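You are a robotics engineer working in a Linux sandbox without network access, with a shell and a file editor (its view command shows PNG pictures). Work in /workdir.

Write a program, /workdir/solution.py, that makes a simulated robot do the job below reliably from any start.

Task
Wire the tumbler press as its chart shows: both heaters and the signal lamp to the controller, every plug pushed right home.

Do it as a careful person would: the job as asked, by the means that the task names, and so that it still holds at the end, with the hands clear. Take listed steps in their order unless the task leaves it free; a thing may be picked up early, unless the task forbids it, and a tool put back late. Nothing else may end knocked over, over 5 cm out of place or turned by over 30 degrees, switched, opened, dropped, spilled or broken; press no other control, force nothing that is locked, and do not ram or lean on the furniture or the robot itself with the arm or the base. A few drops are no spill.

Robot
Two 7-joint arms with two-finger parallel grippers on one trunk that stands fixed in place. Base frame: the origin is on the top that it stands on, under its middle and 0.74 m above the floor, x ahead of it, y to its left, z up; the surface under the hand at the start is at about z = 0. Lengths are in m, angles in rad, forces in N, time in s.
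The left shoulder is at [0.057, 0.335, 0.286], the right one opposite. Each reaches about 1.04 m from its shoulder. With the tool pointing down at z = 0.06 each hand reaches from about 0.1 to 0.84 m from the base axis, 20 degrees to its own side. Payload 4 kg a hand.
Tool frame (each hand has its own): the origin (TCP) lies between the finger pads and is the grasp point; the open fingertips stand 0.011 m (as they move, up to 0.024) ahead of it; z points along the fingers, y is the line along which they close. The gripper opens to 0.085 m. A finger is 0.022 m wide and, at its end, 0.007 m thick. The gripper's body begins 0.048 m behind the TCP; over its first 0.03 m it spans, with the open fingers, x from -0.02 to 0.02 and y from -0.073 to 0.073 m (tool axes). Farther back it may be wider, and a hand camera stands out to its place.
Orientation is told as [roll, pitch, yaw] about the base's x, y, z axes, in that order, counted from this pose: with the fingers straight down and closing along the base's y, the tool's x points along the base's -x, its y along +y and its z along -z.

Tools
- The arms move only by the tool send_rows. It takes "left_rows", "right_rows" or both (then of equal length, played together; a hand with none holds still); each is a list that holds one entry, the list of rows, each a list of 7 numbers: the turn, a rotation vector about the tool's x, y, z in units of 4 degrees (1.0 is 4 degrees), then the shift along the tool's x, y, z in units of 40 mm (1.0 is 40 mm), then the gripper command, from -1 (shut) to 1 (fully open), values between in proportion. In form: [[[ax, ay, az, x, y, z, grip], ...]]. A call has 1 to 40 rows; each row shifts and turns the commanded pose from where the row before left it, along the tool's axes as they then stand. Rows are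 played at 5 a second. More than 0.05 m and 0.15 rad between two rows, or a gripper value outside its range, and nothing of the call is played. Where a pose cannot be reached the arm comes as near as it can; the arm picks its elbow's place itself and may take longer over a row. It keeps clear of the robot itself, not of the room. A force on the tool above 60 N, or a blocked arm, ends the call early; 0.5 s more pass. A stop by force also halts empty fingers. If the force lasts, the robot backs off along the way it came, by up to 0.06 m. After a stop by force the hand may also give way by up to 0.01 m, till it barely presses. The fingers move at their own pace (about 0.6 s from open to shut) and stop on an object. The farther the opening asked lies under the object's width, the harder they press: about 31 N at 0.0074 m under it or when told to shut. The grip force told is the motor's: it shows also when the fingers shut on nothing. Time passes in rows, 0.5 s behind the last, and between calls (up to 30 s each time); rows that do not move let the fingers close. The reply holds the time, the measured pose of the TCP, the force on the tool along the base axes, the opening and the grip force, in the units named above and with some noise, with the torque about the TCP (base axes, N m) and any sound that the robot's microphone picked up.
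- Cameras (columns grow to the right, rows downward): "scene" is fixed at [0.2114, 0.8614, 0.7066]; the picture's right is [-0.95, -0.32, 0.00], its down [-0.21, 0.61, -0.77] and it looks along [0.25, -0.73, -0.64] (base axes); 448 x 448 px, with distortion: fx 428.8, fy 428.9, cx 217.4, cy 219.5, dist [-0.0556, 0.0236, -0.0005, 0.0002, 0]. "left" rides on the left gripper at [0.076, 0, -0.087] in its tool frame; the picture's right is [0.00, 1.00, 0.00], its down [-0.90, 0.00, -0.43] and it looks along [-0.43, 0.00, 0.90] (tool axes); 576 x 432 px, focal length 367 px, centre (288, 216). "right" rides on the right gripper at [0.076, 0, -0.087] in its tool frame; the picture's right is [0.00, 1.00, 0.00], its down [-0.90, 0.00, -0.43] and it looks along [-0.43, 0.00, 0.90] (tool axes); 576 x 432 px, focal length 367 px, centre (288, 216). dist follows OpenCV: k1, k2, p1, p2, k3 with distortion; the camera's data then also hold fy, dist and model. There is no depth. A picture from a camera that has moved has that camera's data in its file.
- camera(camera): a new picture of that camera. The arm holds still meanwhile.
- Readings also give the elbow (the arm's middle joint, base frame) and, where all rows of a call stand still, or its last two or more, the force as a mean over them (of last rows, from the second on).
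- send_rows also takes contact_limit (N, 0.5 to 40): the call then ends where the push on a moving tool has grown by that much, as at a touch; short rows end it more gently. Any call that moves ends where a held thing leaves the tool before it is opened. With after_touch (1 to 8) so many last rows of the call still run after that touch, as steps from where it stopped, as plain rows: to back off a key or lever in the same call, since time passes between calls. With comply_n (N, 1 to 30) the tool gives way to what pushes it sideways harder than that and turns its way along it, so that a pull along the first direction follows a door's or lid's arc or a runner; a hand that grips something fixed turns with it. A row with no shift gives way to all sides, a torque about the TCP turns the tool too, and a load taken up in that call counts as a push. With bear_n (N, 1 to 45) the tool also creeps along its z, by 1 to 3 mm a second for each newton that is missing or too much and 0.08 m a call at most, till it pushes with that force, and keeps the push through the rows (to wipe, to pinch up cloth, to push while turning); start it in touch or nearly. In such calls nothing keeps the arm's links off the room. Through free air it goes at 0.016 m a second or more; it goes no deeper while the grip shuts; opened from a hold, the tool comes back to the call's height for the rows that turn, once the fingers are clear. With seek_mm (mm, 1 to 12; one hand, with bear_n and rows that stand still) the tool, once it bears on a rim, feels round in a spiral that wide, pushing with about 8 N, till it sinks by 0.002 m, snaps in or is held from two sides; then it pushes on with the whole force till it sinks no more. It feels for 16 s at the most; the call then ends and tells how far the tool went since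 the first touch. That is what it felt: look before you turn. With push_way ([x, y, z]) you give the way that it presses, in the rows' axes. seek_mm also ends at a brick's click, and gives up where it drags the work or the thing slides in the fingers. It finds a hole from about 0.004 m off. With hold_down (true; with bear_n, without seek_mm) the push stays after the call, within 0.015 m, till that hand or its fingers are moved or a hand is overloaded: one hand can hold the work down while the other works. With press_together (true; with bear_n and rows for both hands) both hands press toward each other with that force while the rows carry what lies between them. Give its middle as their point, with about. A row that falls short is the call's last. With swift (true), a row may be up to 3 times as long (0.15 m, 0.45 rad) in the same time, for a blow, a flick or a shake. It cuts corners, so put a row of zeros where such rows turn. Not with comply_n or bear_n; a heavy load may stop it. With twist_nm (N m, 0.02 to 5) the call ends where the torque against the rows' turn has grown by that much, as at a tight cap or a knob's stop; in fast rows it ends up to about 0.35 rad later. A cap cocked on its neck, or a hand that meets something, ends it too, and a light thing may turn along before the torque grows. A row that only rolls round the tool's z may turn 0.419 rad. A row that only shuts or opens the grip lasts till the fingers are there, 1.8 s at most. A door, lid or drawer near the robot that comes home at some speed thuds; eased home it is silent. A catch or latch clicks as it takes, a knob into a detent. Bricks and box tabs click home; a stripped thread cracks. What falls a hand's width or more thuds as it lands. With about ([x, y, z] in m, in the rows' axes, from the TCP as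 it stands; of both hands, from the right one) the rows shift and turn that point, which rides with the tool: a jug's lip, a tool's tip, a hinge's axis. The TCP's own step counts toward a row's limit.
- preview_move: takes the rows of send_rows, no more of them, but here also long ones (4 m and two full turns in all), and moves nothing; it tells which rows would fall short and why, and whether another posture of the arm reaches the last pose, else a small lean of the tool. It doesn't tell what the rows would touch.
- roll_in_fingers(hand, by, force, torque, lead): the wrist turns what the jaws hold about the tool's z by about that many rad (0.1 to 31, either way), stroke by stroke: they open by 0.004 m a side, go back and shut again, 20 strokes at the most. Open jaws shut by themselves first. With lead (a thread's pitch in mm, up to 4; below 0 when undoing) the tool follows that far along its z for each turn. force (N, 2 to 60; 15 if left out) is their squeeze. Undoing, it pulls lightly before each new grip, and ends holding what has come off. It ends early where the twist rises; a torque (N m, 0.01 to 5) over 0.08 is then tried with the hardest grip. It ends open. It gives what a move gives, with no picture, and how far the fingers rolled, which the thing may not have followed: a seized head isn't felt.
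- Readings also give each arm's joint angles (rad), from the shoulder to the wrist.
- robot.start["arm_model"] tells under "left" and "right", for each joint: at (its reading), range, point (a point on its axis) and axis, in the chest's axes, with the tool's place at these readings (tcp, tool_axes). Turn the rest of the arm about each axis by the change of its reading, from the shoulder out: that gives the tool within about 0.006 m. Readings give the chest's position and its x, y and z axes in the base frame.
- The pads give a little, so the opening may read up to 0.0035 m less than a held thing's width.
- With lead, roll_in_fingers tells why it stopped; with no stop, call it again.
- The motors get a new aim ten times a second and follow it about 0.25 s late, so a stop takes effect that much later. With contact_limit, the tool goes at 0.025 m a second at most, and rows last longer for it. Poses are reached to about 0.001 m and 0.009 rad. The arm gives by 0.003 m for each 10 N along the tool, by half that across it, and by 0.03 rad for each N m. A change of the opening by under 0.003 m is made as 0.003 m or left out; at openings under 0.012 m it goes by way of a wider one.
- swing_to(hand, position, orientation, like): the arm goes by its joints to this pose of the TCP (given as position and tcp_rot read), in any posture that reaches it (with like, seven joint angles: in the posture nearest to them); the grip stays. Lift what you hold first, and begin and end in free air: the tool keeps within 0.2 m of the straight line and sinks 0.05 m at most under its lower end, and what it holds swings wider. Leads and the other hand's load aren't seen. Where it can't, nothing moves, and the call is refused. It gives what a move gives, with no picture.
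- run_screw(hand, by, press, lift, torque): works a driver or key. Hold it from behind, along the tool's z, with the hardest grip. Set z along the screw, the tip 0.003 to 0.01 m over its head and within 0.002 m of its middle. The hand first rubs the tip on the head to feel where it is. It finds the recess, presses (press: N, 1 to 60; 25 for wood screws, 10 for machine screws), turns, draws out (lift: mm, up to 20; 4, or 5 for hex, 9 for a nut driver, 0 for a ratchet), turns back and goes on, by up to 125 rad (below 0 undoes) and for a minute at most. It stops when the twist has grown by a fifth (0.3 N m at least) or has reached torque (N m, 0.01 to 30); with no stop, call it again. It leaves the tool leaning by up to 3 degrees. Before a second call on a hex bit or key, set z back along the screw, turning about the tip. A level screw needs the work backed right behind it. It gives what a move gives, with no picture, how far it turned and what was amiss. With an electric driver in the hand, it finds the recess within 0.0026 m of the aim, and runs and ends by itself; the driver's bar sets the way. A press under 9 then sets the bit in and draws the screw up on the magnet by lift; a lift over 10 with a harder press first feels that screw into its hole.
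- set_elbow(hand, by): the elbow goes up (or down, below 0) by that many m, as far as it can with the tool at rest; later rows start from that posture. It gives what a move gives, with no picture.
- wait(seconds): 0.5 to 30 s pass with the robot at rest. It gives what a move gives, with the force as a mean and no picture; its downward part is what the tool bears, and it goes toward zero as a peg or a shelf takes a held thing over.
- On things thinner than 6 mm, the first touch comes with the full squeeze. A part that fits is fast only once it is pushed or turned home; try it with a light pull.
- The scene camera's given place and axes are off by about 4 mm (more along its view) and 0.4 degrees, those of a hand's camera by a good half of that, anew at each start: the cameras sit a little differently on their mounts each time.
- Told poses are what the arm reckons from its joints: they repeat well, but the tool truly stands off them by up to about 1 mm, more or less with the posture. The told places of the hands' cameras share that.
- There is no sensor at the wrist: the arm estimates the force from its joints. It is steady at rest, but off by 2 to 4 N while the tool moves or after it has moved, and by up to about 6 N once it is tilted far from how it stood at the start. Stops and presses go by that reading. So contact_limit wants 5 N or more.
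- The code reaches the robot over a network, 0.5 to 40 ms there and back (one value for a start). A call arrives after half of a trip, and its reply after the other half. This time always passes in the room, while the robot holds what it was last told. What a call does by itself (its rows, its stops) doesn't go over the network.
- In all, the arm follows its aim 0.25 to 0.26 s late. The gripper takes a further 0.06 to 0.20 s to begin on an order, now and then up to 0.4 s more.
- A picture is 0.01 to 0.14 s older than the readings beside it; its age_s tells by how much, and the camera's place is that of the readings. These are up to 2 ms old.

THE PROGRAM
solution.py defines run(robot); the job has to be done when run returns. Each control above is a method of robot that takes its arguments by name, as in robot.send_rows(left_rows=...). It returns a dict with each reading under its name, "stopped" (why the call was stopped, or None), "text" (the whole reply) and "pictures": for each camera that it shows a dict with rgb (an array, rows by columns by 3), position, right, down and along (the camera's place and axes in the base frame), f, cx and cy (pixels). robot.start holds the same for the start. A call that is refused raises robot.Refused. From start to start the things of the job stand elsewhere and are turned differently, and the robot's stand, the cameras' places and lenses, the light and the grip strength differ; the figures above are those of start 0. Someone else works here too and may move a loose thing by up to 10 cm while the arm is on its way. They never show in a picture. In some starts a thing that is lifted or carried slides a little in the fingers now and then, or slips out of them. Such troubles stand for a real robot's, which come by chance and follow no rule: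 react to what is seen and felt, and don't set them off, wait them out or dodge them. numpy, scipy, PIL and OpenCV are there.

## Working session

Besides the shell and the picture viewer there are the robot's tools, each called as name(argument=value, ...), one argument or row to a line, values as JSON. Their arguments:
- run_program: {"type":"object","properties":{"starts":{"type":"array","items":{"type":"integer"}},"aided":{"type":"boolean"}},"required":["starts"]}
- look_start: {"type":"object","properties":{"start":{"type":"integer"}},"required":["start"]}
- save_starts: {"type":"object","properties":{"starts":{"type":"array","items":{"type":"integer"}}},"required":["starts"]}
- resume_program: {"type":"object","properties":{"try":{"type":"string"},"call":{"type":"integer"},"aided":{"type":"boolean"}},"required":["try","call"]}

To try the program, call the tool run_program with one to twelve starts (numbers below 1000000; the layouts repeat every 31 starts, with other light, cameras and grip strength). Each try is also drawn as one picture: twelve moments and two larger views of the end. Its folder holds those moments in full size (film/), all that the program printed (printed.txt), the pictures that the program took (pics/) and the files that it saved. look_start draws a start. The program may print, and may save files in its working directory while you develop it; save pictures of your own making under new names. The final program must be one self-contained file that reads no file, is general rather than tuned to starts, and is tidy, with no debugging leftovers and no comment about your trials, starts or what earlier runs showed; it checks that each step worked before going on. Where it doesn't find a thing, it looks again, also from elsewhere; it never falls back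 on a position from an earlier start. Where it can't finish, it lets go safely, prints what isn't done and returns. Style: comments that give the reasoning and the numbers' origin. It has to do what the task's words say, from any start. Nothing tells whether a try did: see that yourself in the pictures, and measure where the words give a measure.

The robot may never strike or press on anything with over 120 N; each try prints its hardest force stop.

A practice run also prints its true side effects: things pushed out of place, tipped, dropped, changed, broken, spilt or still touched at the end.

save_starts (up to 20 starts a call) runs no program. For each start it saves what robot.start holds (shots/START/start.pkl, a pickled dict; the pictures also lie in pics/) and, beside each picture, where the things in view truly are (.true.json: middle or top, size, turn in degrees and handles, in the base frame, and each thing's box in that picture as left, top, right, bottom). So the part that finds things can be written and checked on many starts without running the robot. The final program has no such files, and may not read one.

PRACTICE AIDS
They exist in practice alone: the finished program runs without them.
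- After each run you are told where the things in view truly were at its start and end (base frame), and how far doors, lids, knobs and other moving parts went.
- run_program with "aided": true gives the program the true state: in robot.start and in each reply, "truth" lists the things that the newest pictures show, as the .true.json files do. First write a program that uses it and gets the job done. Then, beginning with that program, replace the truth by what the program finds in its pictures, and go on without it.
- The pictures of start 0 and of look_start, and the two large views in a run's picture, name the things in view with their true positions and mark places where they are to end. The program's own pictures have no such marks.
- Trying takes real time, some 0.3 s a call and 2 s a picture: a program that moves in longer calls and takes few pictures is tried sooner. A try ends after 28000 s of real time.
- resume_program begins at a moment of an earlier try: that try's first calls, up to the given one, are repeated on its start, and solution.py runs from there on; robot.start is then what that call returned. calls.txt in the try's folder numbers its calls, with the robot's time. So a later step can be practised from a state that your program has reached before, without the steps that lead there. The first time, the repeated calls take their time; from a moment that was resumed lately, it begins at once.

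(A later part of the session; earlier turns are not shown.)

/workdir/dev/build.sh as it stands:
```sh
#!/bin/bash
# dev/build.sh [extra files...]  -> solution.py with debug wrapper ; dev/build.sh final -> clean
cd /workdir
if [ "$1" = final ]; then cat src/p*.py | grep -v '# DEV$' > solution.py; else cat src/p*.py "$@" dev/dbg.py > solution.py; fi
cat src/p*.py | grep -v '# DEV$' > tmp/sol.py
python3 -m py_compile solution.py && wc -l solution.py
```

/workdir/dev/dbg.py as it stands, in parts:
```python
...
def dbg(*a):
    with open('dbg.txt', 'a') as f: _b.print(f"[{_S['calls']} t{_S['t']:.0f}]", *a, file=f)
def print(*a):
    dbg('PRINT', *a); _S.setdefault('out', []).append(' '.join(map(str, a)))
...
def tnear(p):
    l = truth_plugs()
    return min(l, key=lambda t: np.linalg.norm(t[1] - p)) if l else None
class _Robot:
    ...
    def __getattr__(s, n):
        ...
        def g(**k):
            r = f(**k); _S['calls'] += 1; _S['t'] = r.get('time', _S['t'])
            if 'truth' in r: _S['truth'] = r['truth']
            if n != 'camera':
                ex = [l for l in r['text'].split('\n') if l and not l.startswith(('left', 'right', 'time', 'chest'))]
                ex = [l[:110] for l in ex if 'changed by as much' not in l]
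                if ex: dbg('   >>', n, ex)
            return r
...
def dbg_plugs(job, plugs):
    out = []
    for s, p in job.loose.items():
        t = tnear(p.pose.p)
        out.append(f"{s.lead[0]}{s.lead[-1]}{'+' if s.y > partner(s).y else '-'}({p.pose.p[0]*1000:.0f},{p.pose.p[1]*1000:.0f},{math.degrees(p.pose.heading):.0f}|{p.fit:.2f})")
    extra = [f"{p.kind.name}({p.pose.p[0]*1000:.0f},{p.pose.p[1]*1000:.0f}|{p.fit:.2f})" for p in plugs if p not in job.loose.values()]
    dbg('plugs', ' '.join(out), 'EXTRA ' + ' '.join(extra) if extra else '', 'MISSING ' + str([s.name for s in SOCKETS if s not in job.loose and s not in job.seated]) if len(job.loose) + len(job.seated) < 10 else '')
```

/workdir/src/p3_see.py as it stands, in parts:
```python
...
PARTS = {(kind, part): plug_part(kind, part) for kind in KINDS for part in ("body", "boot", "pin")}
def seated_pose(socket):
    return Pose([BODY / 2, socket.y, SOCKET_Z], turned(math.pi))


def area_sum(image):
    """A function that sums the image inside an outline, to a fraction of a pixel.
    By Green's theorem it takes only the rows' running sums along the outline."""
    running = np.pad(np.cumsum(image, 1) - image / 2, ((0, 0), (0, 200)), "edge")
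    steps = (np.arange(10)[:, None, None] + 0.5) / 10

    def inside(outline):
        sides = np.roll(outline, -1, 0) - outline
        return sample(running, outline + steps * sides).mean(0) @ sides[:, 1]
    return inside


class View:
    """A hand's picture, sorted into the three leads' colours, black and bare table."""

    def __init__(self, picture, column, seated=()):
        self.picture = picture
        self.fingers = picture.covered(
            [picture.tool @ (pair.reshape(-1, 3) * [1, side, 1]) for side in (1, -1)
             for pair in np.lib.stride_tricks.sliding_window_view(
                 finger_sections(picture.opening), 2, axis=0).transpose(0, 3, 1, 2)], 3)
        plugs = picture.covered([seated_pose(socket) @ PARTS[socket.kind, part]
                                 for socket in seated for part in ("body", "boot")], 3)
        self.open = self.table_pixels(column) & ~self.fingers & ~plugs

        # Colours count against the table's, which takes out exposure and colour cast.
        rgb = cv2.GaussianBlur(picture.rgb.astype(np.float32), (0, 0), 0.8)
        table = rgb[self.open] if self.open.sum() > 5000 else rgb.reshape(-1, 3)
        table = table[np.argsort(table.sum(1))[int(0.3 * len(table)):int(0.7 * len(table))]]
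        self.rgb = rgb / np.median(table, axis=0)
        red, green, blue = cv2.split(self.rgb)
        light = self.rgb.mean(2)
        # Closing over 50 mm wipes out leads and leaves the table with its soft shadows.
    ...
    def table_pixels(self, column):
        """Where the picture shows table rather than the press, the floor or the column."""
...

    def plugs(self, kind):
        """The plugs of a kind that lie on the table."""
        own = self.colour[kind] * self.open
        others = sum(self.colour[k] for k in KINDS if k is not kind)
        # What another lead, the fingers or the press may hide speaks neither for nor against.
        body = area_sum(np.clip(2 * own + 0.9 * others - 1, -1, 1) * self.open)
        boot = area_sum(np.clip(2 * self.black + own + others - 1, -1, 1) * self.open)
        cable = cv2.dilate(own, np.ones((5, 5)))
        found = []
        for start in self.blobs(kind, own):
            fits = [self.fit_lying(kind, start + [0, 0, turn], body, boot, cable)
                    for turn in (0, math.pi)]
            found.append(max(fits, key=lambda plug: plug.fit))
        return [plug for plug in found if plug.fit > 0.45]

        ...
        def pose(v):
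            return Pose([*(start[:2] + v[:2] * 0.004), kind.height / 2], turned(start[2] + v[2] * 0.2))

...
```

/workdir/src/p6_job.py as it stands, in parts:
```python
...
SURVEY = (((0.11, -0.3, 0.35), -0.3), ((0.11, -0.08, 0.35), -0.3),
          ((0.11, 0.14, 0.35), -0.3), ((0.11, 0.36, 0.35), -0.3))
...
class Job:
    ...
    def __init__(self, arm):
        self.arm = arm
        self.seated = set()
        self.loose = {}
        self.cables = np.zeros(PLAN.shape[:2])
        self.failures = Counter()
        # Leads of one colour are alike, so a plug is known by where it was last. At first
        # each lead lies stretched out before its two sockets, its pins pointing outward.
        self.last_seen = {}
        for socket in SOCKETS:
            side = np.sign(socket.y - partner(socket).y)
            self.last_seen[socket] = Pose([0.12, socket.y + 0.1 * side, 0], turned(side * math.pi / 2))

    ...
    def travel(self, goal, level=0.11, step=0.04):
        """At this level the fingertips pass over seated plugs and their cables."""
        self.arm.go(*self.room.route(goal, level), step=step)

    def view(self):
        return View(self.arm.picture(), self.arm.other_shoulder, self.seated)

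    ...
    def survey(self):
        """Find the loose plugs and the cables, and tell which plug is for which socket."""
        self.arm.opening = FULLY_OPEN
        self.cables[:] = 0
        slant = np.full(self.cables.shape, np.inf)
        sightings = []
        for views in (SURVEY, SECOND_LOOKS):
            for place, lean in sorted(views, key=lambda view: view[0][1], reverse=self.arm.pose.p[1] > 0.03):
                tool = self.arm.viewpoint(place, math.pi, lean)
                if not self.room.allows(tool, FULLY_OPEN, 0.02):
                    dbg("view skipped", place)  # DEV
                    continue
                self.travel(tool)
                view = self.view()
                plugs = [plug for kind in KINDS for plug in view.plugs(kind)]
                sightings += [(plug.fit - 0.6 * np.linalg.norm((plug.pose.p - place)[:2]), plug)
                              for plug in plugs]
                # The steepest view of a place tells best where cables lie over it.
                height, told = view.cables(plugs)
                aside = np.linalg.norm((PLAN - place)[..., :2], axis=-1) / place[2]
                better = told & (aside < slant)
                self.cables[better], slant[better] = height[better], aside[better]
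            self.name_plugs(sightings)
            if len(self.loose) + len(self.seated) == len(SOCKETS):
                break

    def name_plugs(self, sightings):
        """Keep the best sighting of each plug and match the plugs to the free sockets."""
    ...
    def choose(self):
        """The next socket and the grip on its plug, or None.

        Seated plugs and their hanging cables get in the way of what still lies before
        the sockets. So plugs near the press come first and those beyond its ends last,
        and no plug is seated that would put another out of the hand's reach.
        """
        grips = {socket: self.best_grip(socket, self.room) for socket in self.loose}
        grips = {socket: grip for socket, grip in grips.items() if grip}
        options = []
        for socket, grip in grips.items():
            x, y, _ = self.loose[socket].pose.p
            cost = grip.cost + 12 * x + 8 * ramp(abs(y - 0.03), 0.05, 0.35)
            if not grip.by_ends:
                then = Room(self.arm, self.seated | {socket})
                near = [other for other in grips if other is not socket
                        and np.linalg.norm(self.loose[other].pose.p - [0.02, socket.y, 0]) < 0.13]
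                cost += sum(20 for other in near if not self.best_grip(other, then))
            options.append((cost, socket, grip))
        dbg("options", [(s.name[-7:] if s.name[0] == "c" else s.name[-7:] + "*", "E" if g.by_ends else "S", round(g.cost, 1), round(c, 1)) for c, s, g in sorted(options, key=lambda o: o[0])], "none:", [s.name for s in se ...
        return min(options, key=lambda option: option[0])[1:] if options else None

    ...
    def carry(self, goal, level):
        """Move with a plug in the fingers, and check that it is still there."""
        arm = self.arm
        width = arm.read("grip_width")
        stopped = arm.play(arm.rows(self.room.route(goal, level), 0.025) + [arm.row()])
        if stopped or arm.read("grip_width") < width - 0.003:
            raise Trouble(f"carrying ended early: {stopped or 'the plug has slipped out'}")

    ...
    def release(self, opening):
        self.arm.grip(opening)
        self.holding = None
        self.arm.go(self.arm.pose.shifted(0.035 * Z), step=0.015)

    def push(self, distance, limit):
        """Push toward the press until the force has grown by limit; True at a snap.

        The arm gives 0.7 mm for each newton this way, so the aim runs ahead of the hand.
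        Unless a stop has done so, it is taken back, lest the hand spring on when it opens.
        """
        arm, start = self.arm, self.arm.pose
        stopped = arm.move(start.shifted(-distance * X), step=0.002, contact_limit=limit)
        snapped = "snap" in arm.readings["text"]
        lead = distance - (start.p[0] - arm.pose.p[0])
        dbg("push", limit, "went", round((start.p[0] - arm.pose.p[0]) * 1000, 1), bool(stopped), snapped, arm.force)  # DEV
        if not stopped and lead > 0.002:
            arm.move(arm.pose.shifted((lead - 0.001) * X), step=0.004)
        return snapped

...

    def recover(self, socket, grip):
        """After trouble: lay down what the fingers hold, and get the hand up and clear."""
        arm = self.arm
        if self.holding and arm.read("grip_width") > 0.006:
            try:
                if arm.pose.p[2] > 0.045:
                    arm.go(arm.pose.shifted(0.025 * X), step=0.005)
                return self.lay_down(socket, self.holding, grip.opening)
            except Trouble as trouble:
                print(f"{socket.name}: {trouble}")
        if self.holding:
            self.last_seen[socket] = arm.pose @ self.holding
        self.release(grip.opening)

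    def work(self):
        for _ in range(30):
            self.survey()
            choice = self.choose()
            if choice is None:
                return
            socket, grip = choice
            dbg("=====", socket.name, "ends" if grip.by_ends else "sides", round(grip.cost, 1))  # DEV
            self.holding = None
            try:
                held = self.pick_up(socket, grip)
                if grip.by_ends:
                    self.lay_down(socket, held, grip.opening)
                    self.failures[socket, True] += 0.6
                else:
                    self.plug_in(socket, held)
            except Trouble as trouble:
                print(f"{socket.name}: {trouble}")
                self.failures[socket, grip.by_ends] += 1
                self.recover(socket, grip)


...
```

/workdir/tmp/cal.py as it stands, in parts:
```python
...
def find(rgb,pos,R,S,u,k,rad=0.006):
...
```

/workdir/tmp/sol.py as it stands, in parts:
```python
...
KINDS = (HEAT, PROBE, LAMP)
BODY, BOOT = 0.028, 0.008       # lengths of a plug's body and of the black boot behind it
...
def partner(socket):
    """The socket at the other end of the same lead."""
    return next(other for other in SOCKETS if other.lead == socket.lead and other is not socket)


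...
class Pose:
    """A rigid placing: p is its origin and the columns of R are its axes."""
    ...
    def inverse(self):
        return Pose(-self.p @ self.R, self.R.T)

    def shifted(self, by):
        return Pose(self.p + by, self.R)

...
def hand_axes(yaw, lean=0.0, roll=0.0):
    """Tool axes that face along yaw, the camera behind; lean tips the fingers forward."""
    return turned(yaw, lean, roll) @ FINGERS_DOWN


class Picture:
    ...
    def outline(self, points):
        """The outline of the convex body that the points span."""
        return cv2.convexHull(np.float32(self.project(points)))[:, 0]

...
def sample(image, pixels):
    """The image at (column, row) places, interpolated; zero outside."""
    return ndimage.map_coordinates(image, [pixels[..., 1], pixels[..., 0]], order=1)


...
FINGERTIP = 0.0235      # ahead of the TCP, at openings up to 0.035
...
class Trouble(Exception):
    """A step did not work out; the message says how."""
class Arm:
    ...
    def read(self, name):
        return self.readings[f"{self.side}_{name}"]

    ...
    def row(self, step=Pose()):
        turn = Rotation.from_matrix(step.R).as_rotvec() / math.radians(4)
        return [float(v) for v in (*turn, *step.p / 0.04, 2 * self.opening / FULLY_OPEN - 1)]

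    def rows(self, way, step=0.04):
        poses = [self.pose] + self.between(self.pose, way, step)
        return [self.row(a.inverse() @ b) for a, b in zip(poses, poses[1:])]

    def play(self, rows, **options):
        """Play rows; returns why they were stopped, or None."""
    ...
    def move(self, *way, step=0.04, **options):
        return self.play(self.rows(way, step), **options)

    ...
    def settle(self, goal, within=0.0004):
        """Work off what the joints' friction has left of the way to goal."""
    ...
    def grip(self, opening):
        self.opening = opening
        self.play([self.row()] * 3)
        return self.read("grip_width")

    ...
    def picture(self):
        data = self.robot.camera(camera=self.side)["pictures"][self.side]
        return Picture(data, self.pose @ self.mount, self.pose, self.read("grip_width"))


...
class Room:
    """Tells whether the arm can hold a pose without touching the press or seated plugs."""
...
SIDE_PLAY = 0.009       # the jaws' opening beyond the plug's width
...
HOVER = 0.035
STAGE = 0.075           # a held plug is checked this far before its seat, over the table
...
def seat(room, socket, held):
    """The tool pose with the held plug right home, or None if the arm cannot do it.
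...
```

```bash
cd /workdir
python3 - <<'E'
import re
s=open('src/p3_see.py').read()
a=s.index('def area_sum'); b=s.index('class View')
s=s[:a]+'''def area_sum(image):
    """A function that sums the image inside a convex outline, to a fraction of a pixel:
    on each of 48 scan lines it takes the difference of the row's running sum."""
    running = np.pad(np.cumsum(image, 1, float) - image / 2, ((0, 0), (0, 200)), "edge")
    steps = (np.arange(48)[:, None] + 0.5) / 48

    def inside(outline):
        (columns, rows), (right, down) = outline.T, (np.roll(outline, -1, 0) - outline).T
        lines = rows.min() + steps * np.ptp(rows)
        t = (lines - rows) / np.where(down == 0, 1e-9, down)
        cuts = np.where((t >= 0) & (t <= 1), columns + t * right, np.nan)
        ends = [np.column_stack([end(cuts, axis=1), lines]) for end in (np.nanmin, np.nanmax)]
        return (sample(running, ends[1]) - sample(running, ends[0])).mean() * np.ptp(rows)
    return inside


'''+s[b:]
s=s.replace('''        self.open = self.table_pixels(column) & ~self.fingers & ~plugs
''','''        self.table = self.table_pixels(column) & ~self.fingers
        self.open = self.table & ~plugs
''')
s=s.replace('''    def plugs(self, kind):
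        """The plugs of a kind that lie on the table."""
        own = self.colour[kind] * self.open
        others = sum(self.colour[k] for k in KINDS if k is not kind)
        # What another lead, the fingers or the press may hide speaks neither for nor against.
        body = area_sum(np.clip(2 * own + 0.9 * others - 1, -1, 1) * self.open)
        boot = area_sum(np.clip(2 * self.black + own + others - 1, -1, 1) * self.open)
''','''    def evidence(self, kind, where):
        """Sums, over an outline, of what speaks for a plug's body and for its boot.
        What another lead, the fingers or the press may hide counts neither way."""
        own = self.colour[kind]
        others = sum(self.colour[k] for k in KINDS if k is not kind)
        return (area_sum(np.clip(2 * own + 0.9 * others - 1, -1, 1) * where),
                area_sum(np.clip(2 * self.black + own + others - 1, -1, 1) * where))

    def gap(self, socket):
        """How far the plug in a socket stands proud, or None if there is none. Only its
        rear half counts, which shows against the table and not in the glossy front."""
        body, boot = self.evidence(socket.kind, self.table)
        gaps = np.arange(-0.003, socket.kind.pin, 0.0005)
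        lines = [[self.picture.outline(seated_pose(socket).shifted(gap * X) @ PARTS[socket.kind, part])
                  for part in ("body", "boot")] for gap in gaps]
        # Farther out more of an outline lies over the table, so only the rear edge may count.
        seen = area_sum(self.table.astype(float))
        best = np.argmax([body(a) - 0.3 * seen(a) + boot(b) for a, b in lines])
        share = body(lines[best][0]) / max(seen(lines[best][0]), 1)
        dbg("gap", socket.name, round(gaps[best] * 1000, 1), round(share, 2)) if abs(gaps[best]) > 0.0012 or share < 0.5 else 0  # DEV
        return gaps[best] if share > 0.1 else None

    def plugs(self, kind):
        """The plugs of a kind that lie on the table."""
        own = self.colour[kind] * self.open
        body, boot = self.evidence(kind, self.open)
''')
open('src/p3_see.py','w').write(s)

s=open('src/p6_job.py').read()
a=s.index('    def push(self'); b=s.index('    def recover')
s=s[:a]+'''    def feel(self, distance, limit):
        """Go toward the press until the force has grown by limit; returns how far."""
        arm, start = self.arm, self.arm.pose
        arm.move(start.shifted(-distance * X), step=0.002, contact_limit=limit)
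        dbg("feel", limit, "went", round((start.p[0] - arm.pose.p[0]) * 1000, 1), bool(arm.readings["stopped"]), ((arm.pose.p - start.p) * 1000)[1:].round(1))  # DEV
        return start.p[0] - arm.pose.p[0]

    def push(self, end):
        """Push straight toward the press, the TCP as far as x = end at most; True at a snap.

        Under load the arm rides up and tips, which jams a pin. So the push grows in steps
        of about 4 N, each of which also brings the hand back onto its line; the line itself
        gives way to side forces beyond the 3 N that the reading may be off by.
        """
        arm = self.arm
        line, unloaded, aim = arm.pose, arm.force, arm.pose
        snapped = False
        for _ in range(16):
            force = arm.force - unloaded
            if force[0] > (16 if snapped else 28) or arm.pose.p[0] < end or arm.readings["stopped"] and _:
                break
            excess = np.sign(force) * np.maximum(abs(force) - 3, 0)
            line = Pose([arm.pose.p[0] - 0.003, *(line.p + 0.0002 * excess)[1:]], line.R)
            step = arm.pose.inverse() @ line
            aim = aim @ step
            arm.play([arm.row(step), arm.row()])
            snapped |= "snap" in arm.readings["text"]
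            _S.setdefault("push", []).append(f"{(arm.pose.p[0] - end) * 1000:.1f}:{arm.force[0]:.0f}" + "!" * ("snap" in arm.readings["text"]))  # DEV
        dbg("push", " ".join(_S.pop("push", [])), arm.force.round(1), (arm.pose.p[1:] * 1000).round(1))  # DEV
        if not arm.readings["stopped"]:
            # The aim has run ahead of the hand, which would spring on when it opens.
            arm.play([arm.row(aim.inverse() @ arm.pose), arm.row()])
        return snapped

    def plug_in(self, socket, held):
        """Bring the held plug before its socket, find the hole and push it in."""
        arm, kind = self.arm, socket.kind
        tool = seat(self.room, socket, held)
        self.carry(tool.shifted(STAGE * X + 0.005 * Z), level=tool.p[2] + 0.022)
        self.arm.picture()  # DEV
        dbg("staged", (arm.pose @ held @ [(kind.pin - BOOT) / 2, 0, 0]), tnear((arm.pose @ held).p))  # DEV
        for rise in (0, -0.003, 0.003, -0.006, 0.006):
            before = tool.shifted([kind.pin + 0.004, 0, rise])
            self.carry(before, level=0)
            arm.settle(before)
            # On the plate a harder push gets no farther; in the hole it gets on by millimetres.
            self.feel(0.014, 5)
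            if self.feel(kind.pin + 0.008, 12) > 0.0018:
                break
        else:
            raise Trouble("the pin did not find its hole")
        snapped = self.push(tool.p[0] - 0.003)
        self.seated.add(socket)
        self.release(kind.width + SIDE_PLAY)
        if not snapped:
            print(f"{socket.name}: no snap was heard")

    def press_home(self, socket):
        """Push a plug that stands proud by its rear face, the fingertips astride its boot.
        Unlike a grip on its sides, this cannot slip."""
        arm, kind = self.arm, socket.kind
        room = Room(arm, self.seated - {socket})
        for lean in (0.05, 0.1, 0.2, 0.29, 0.38):
            # The pads' front edges are on the rear face, down to 2.5 mm under its middle.
            axes = hand_axes(0, lean)
            edge = axes @ [-0.011, 0, FINGERTIP]
            tool = seat(room, socket, Pose([-BODY / 2, 0, -0.0025] - edge, axes).inverse())
            if tool:
                break
        else:
            raise Trouble("the arm cannot get behind the plug")
        behind = tool.shifted((kind.pin + 0.002) * X)
        arm.opening = 0.03
        self.travel(behind.shifted(HOVER * Z))
        arm.move(behind, step=0.005, contact_limit=6)
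        arm.settle(behind)
        arm.grip(0.009)
        self.feel(kind.pin + 0.008, 8)
        self.push(tool.p[0] - 0.002)
        self.release(0.03)

'''+s[b:]
s=s.replace('''        self.loose = {}
        self.cables = np.zeros''','''        self.proud = []
        self.loose = {}
        self.cables = np.zeros''')
s=s.replace('''        sightings = []
        for views''','''        sightings, gaps = [], {}
        for views''')
s=s.replace('''                # The steepest view''','''                for socket in self.seated:
                    if place == min(SURVEY, key=lambda view: abs(view[0][1] - socket.y))[0]:
                        gaps[socket] = view.gap(socket)
                # The steepest view''')
s=s.replace('''            self.name_plugs(sightings)
''','''            self.seated -= {socket for socket, gap in gaps.items() if gap is None}
            # A plug that has not snapped stands 4 mm proud; the pictures tell it to 1 mm.
            self.proud = [socket for socket, gap in gaps.items() if gap and gap > 0.002]
            self.name_plugs(sightings)
''')
s=s.replace('''            choice = self.choose()
''','''            if self.proud:
                dbg("===== proud", self.proud[0].name)  # DEV
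                self.press_home(self.proud[0])
                continue
            choice = self.choose()
''')
s=s.replace('''dbg("options", [(s.name[-7:] if s.name[0] == "c" else s.name[-7:] + "*", "E" if g.by_ends else "S", round(g.cost, 1), round(c, 1)) for c, s, g in sorted(options, key=lambda o: o[0])], "none:", [s.name for s in self.loose if s not in grips])''','''dbg("options", " ".join(f"{tag(s)}{'E' if g.by_ends else 'S'}{g.cost:.0f}/{c:.1f}" for c, s, g in sorted(options, key=lambda o: o[0])), "none:", [tag(s) for s in self.loose if s not in grips])''')
open('src/p6_job.py','w').write(s)
s=open('dev/dbg.py').read()
s=s.replace('''f"{s.lead[0]}{s.lead[-1]}{'+' if s.y > partner(s).y else '-'}(''','''f"{tag(s)}(''')
s+='''def tag(s): return f"{s.lead[0]}{s.lead[-1]}{'+' if s.y > partner(s).y else '-'}"
'''
s=s.replace("if 'changed by as much' not in l]","if 'changed by as much' not in l and l != 'heard: snap']")
open('dev/dbg.py','w').write(s)
E
grep -n "changed by" dev/dbg.py; dev/build.sh
cat > dev/s <<'E'
#!/usr/bin/env python3
# dev/s RUN : one block per try: actions and troubles
import sys,glob,re
for d in sorted(glob.glob(f'/workdir/runs/{sys.argv[1]}*')):
    out=[]; last=''
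    for l in open(d+'/dbg.txt'):
        m=re.match(r'\[(\d+) t(\d+)\] (.*)',l)
        if not m: out.append(l.strip()); continue
        c,t,r=m.groups(); last=f'calls {c} t {t}'
        if r.startswith('====='): out.append(c+':'+r[6:].replace('controller ','c').replace('heater ','h').replace(' sides',' S').replace(' ends',' E').replace('HEAT','H').replace('PROBE','P').replace(' 0.0','').replace(' ',''))
        elif r.startswith('PRINT'): out.append(f'\n    !{c} '+r[6:]+'\n   ')
        elif r.startswith(('gap','   >>')): out.append(f'\n    ?{c} '+r.strip()[:150]+'\n   ')
        elif 'EXTRA' in r or 'MISSING' in r: out.append(f'\n    ?{c} '+r[min(r.find(k) for k in('EXTRA','MISSING') if k in r):][:120]+'\n   ')
    print(d[14:],last,'\n   ',re.sub(r'\n +\n','\n',' '.join(out)).rstrip())
E
chmod +x dev/s
```

```text
29:                ex = [l[:110] for l in ex if 'changed by as much' not in l and l != 'heard: snap']
1312 solution.py
```

run_program(
  starts=[0,5,11],
  aided=true,
)

```text
start 0: the program ran to its end; ended at 531 s after 377 calls; force stops 0; side effects: none; picture: runs/015_start0/film.png
truly, at the start (base frame, m): heater lead middle [0.637, -0.141, 0.004]; heater plug middle [0.796, -0.239, 0.008], turned -122.0 degrees; heater plug middle [0.479, -0.042, 0.008], turned 58.0 degrees; probe lead middle [0.652, -0.025, 0.003]; probe plug middle [0.773, -0.169, 0.006], turned -140.0 degrees; probe plug middle [0.532, 0.122, 0.007], turned 40.0 degrees; lamp lead middle [0.517, 0.133, 0.003]; lamp plug middle [0.658, 0.011, 0.006], turned -128.0 degrees; lamp plug middle [0.38, 0.259, 0.006], turned 47.0 degrees; heater lead middle [0.341, 0.187, 0.005]; heater plug middle [0.424, 0.02, 0.008], turned -155.0 degrees; heater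 plug middle [0.258, 0.354, 0.008], turned 25.0 degrees; probe lead middle [0.279, 0.27, 0.004]; probe plug middle [0.335, 0.099, 0.006], turned -178.0 degrees; probe plug middle [0.18, 0.43, 0.006], turned 34.0 degrees
truly, at the end (base frame, m): heater lead middle [0.598, -0.106, 0.027]; heater plug middle [0.605, -0.239, 0.045], turned 135.0 degrees; heater plug middle [0.48, -0.115, 0.045], turned 135.0 degrees; probe lead middle [0.536, -0.066, 0.03]; probe plug middle [0.565, -0.203, 0.045], turned 135.0 degrees; probe plug middle [0.445, -0.083, 0.045], turned 135.0 degrees; lamp lead middle [0.408, 0.092, 0.016]; lamp plug middle [0.44, -0.023, 0.01], turned 109.0 degrees; lamp plug middle [0.275, 0.091, 0.045], turned 135.0 degrees; heater lead middle [0.34, 0.123, 0.03]; heater plug middle [0.378, -0.013, 0.045], turned 135.0 degrees; heater plug middle [0.195, 0.171, 0.045], turned 135.0 degrees; probe lead middle [0.302, 0.161, 0.03]; probe plug middle [0.343, 0.019, 0.045], turned 135.0 degrees; probe plug middle [0.155, 0.207, 0.045], turned 135.0 degrees
controller PROBE A: no snap was heard
controller LAMP: no snap was heard
Not done: controller LAMP | calls 377 t 531.4 cpu 48

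start 5: the program ran to its end; ended at 51 s after 53 calls; force stops 0; side effects: none; picture: runs/015_start5/film.png
truly, at the start (base frame, m): heater lead middle [0.592, -0.26, 0.004]; heater plug middle [0.696, -0.415, 0.008], turned -146.0 degrees; heater plug middle [0.488, -0.105, 0.008], turned 34.0 degrees; probe lead middle [0.63, -0.161, 0.003]; probe plug middle [0.77, -0.288, 0.006], turned -133.0 degrees; probe plug middle [0.491, -0.032, 0.006], turned 47.0 degrees; lamp lead middle [0.471, 0.106, 0.003]; lamp plug middle [0.602, -0.026, 0.006], turned -135.0 degrees; lamp plug middle [0.34, 0.239, 0.006], turned 45.0 degrees; heater lead middle [0.274, 0.04, 0.004]; heater plug middle [0.411, -0.088, 0.008], turned -134.0 degrees; heater plug middle [0.13, 0.161, 0.008], turned 53.0 degrees; probe lead middle [0.234, 0.118, 0.003]; probe plug middle [0.324, -0.015, 0.006], turned -175.0 degrees; probe plug middle [0.099, 0.232, 0.006], turned 40.0 degrees
truly, at the end (base frame, m): heater lead middle [0.592, -0.26, 0.004]; heater plug middle [0.696, -0.415, 0.008], turned -146.0 degrees; heater plug middle [0.488, -0.105, 0.008], turned 34.0 degrees; probe lead middle [0.63, -0.161, 0.003]; probe plug middle [0.77, -0.288, 0.006], turned -133.0 degrees; probe plug middle [0.491, -0.032, 0.006], turned 47.0 degrees; lamp lead middle [0.471, 0.106, 0.003]; lamp plug middle [0.602, -0.026, 0.006], turned -135.0 degrees; lamp plug middle [0.34, 0.239, 0.006], turned 45.0 degrees; heater lead middle [0.274, 0.04, 0.004]; heater plug middle [0.411, -0.088, 0.008], turned -134.0 degrees; heater plug middle [0.13, 0.161, 0.008], turned 53.0 degrees; probe lead middle [0.234, 0.118, 0.003]; probe plug middle [0.324, -0.015, 0.006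], turned -175.0 degrees; probe plug middle [0.099, 0.232, 0.006], turned 40.0 degrees
Traceback (most recent call last):
  File "solution.py", line 1300, in run
    try: _run(_Robot(robot))
         ~~~~^^^^^^^^^^^^^^^
  File "solution.py", line 1252, in run
    job = Job(find_press(robot))
              ~~~~~~~~~~^^^^^^^
  File "solution.py", line 530, in find_press
    raise Trouble("the sockets could not be measured")
<run_path>.Trouble: the sockets could not be measured

 | calls 53 t 50.6 cpu 5

start 11: the program ran to its end; ended at 1251 s after 876 calls; force stops 0; side effects: none; picture: runs/015_start11/film.png
truly, at the start (base frame, m): heater lead middle [0.277, -0.11, 0.004]; heater plug middle [0.12, -0.212, 0.008], turned 123.0 degrees; heater plug middle [0.433, -0.008, 0.008], turned -57.0 degrees; probe lead middle [0.145, -0.165, 0.003]; probe plug middle [0.001, -0.289, 0.006], turned 127.0 degrees; probe plug middle [0.283, -0.035, 0.006], turned -48.0 degrees; lamp lead middle [0.496, -0.049, 0.003]; lamp plug middle [0.349, -0.164, 0.006], turned 128.0 degrees; lamp plug middle [0.643, 0.066, 0.006], turned -52.0 degrees; heater lead middle [0.591, 0.083, 0.004]; heater plug middle [0.451, -0.038, 0.008], turned 126.0 degrees; heater plug middle [0.723, 0.215, 0.008], turned -44.0 degrees; probe lead middle [0.614, 0.208, 0.003]; probe plug middle [0.501, 0.056, 0.007], turned 143.0 degrees; probe plug middle [0.726, 0.36, 0.007], turned -37.0 degrees
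truly, at the end (base frame, m): heater lead middle [0.249, -0.171, 0.029]; heater plug middle [0.114, -0.181, 0.045], turned 46.0 degrees; heater plug middle [0.238, -0.056, 0.045], turned 45.0 degrees; probe lead middle [0.282, -0.101, 0.022]; probe plug middle [0.151, -0.141, 0.045], turned 45.0 degrees; probe plug middle [0.271, -0.021, 0.045], turned 45.0 degrees; lamp lead middle [0.444, 0.045, 0.025]; lamp plug middle [0.306, 0.011, 0.045], turned 45.0 degrees; lamp plug middle [0.444, 0.149, 0.045], turned 45.0 degrees; heater lead middle [0.377, 0.027, 0.021]; heater plug middle [0.484, 0.124, 0.008], turned -51.0 degrees; probe lead middle [0.503, 0.133, 0.034]; probe plug middle [0.373, 0.081, 0.045], turned 45.0 degrees; probe plug middle [0.561, 0.269, 0.045], turned 44.0 degrees
heater B HEAT: the plug is not where it was seen
heater B HEAT: the plug is not where it was seen
heater B HEAT: the plug is not where it was seen
Not done: controller LAMP, heater B HEAT | calls 876 t 1251.0 cpu 179
```

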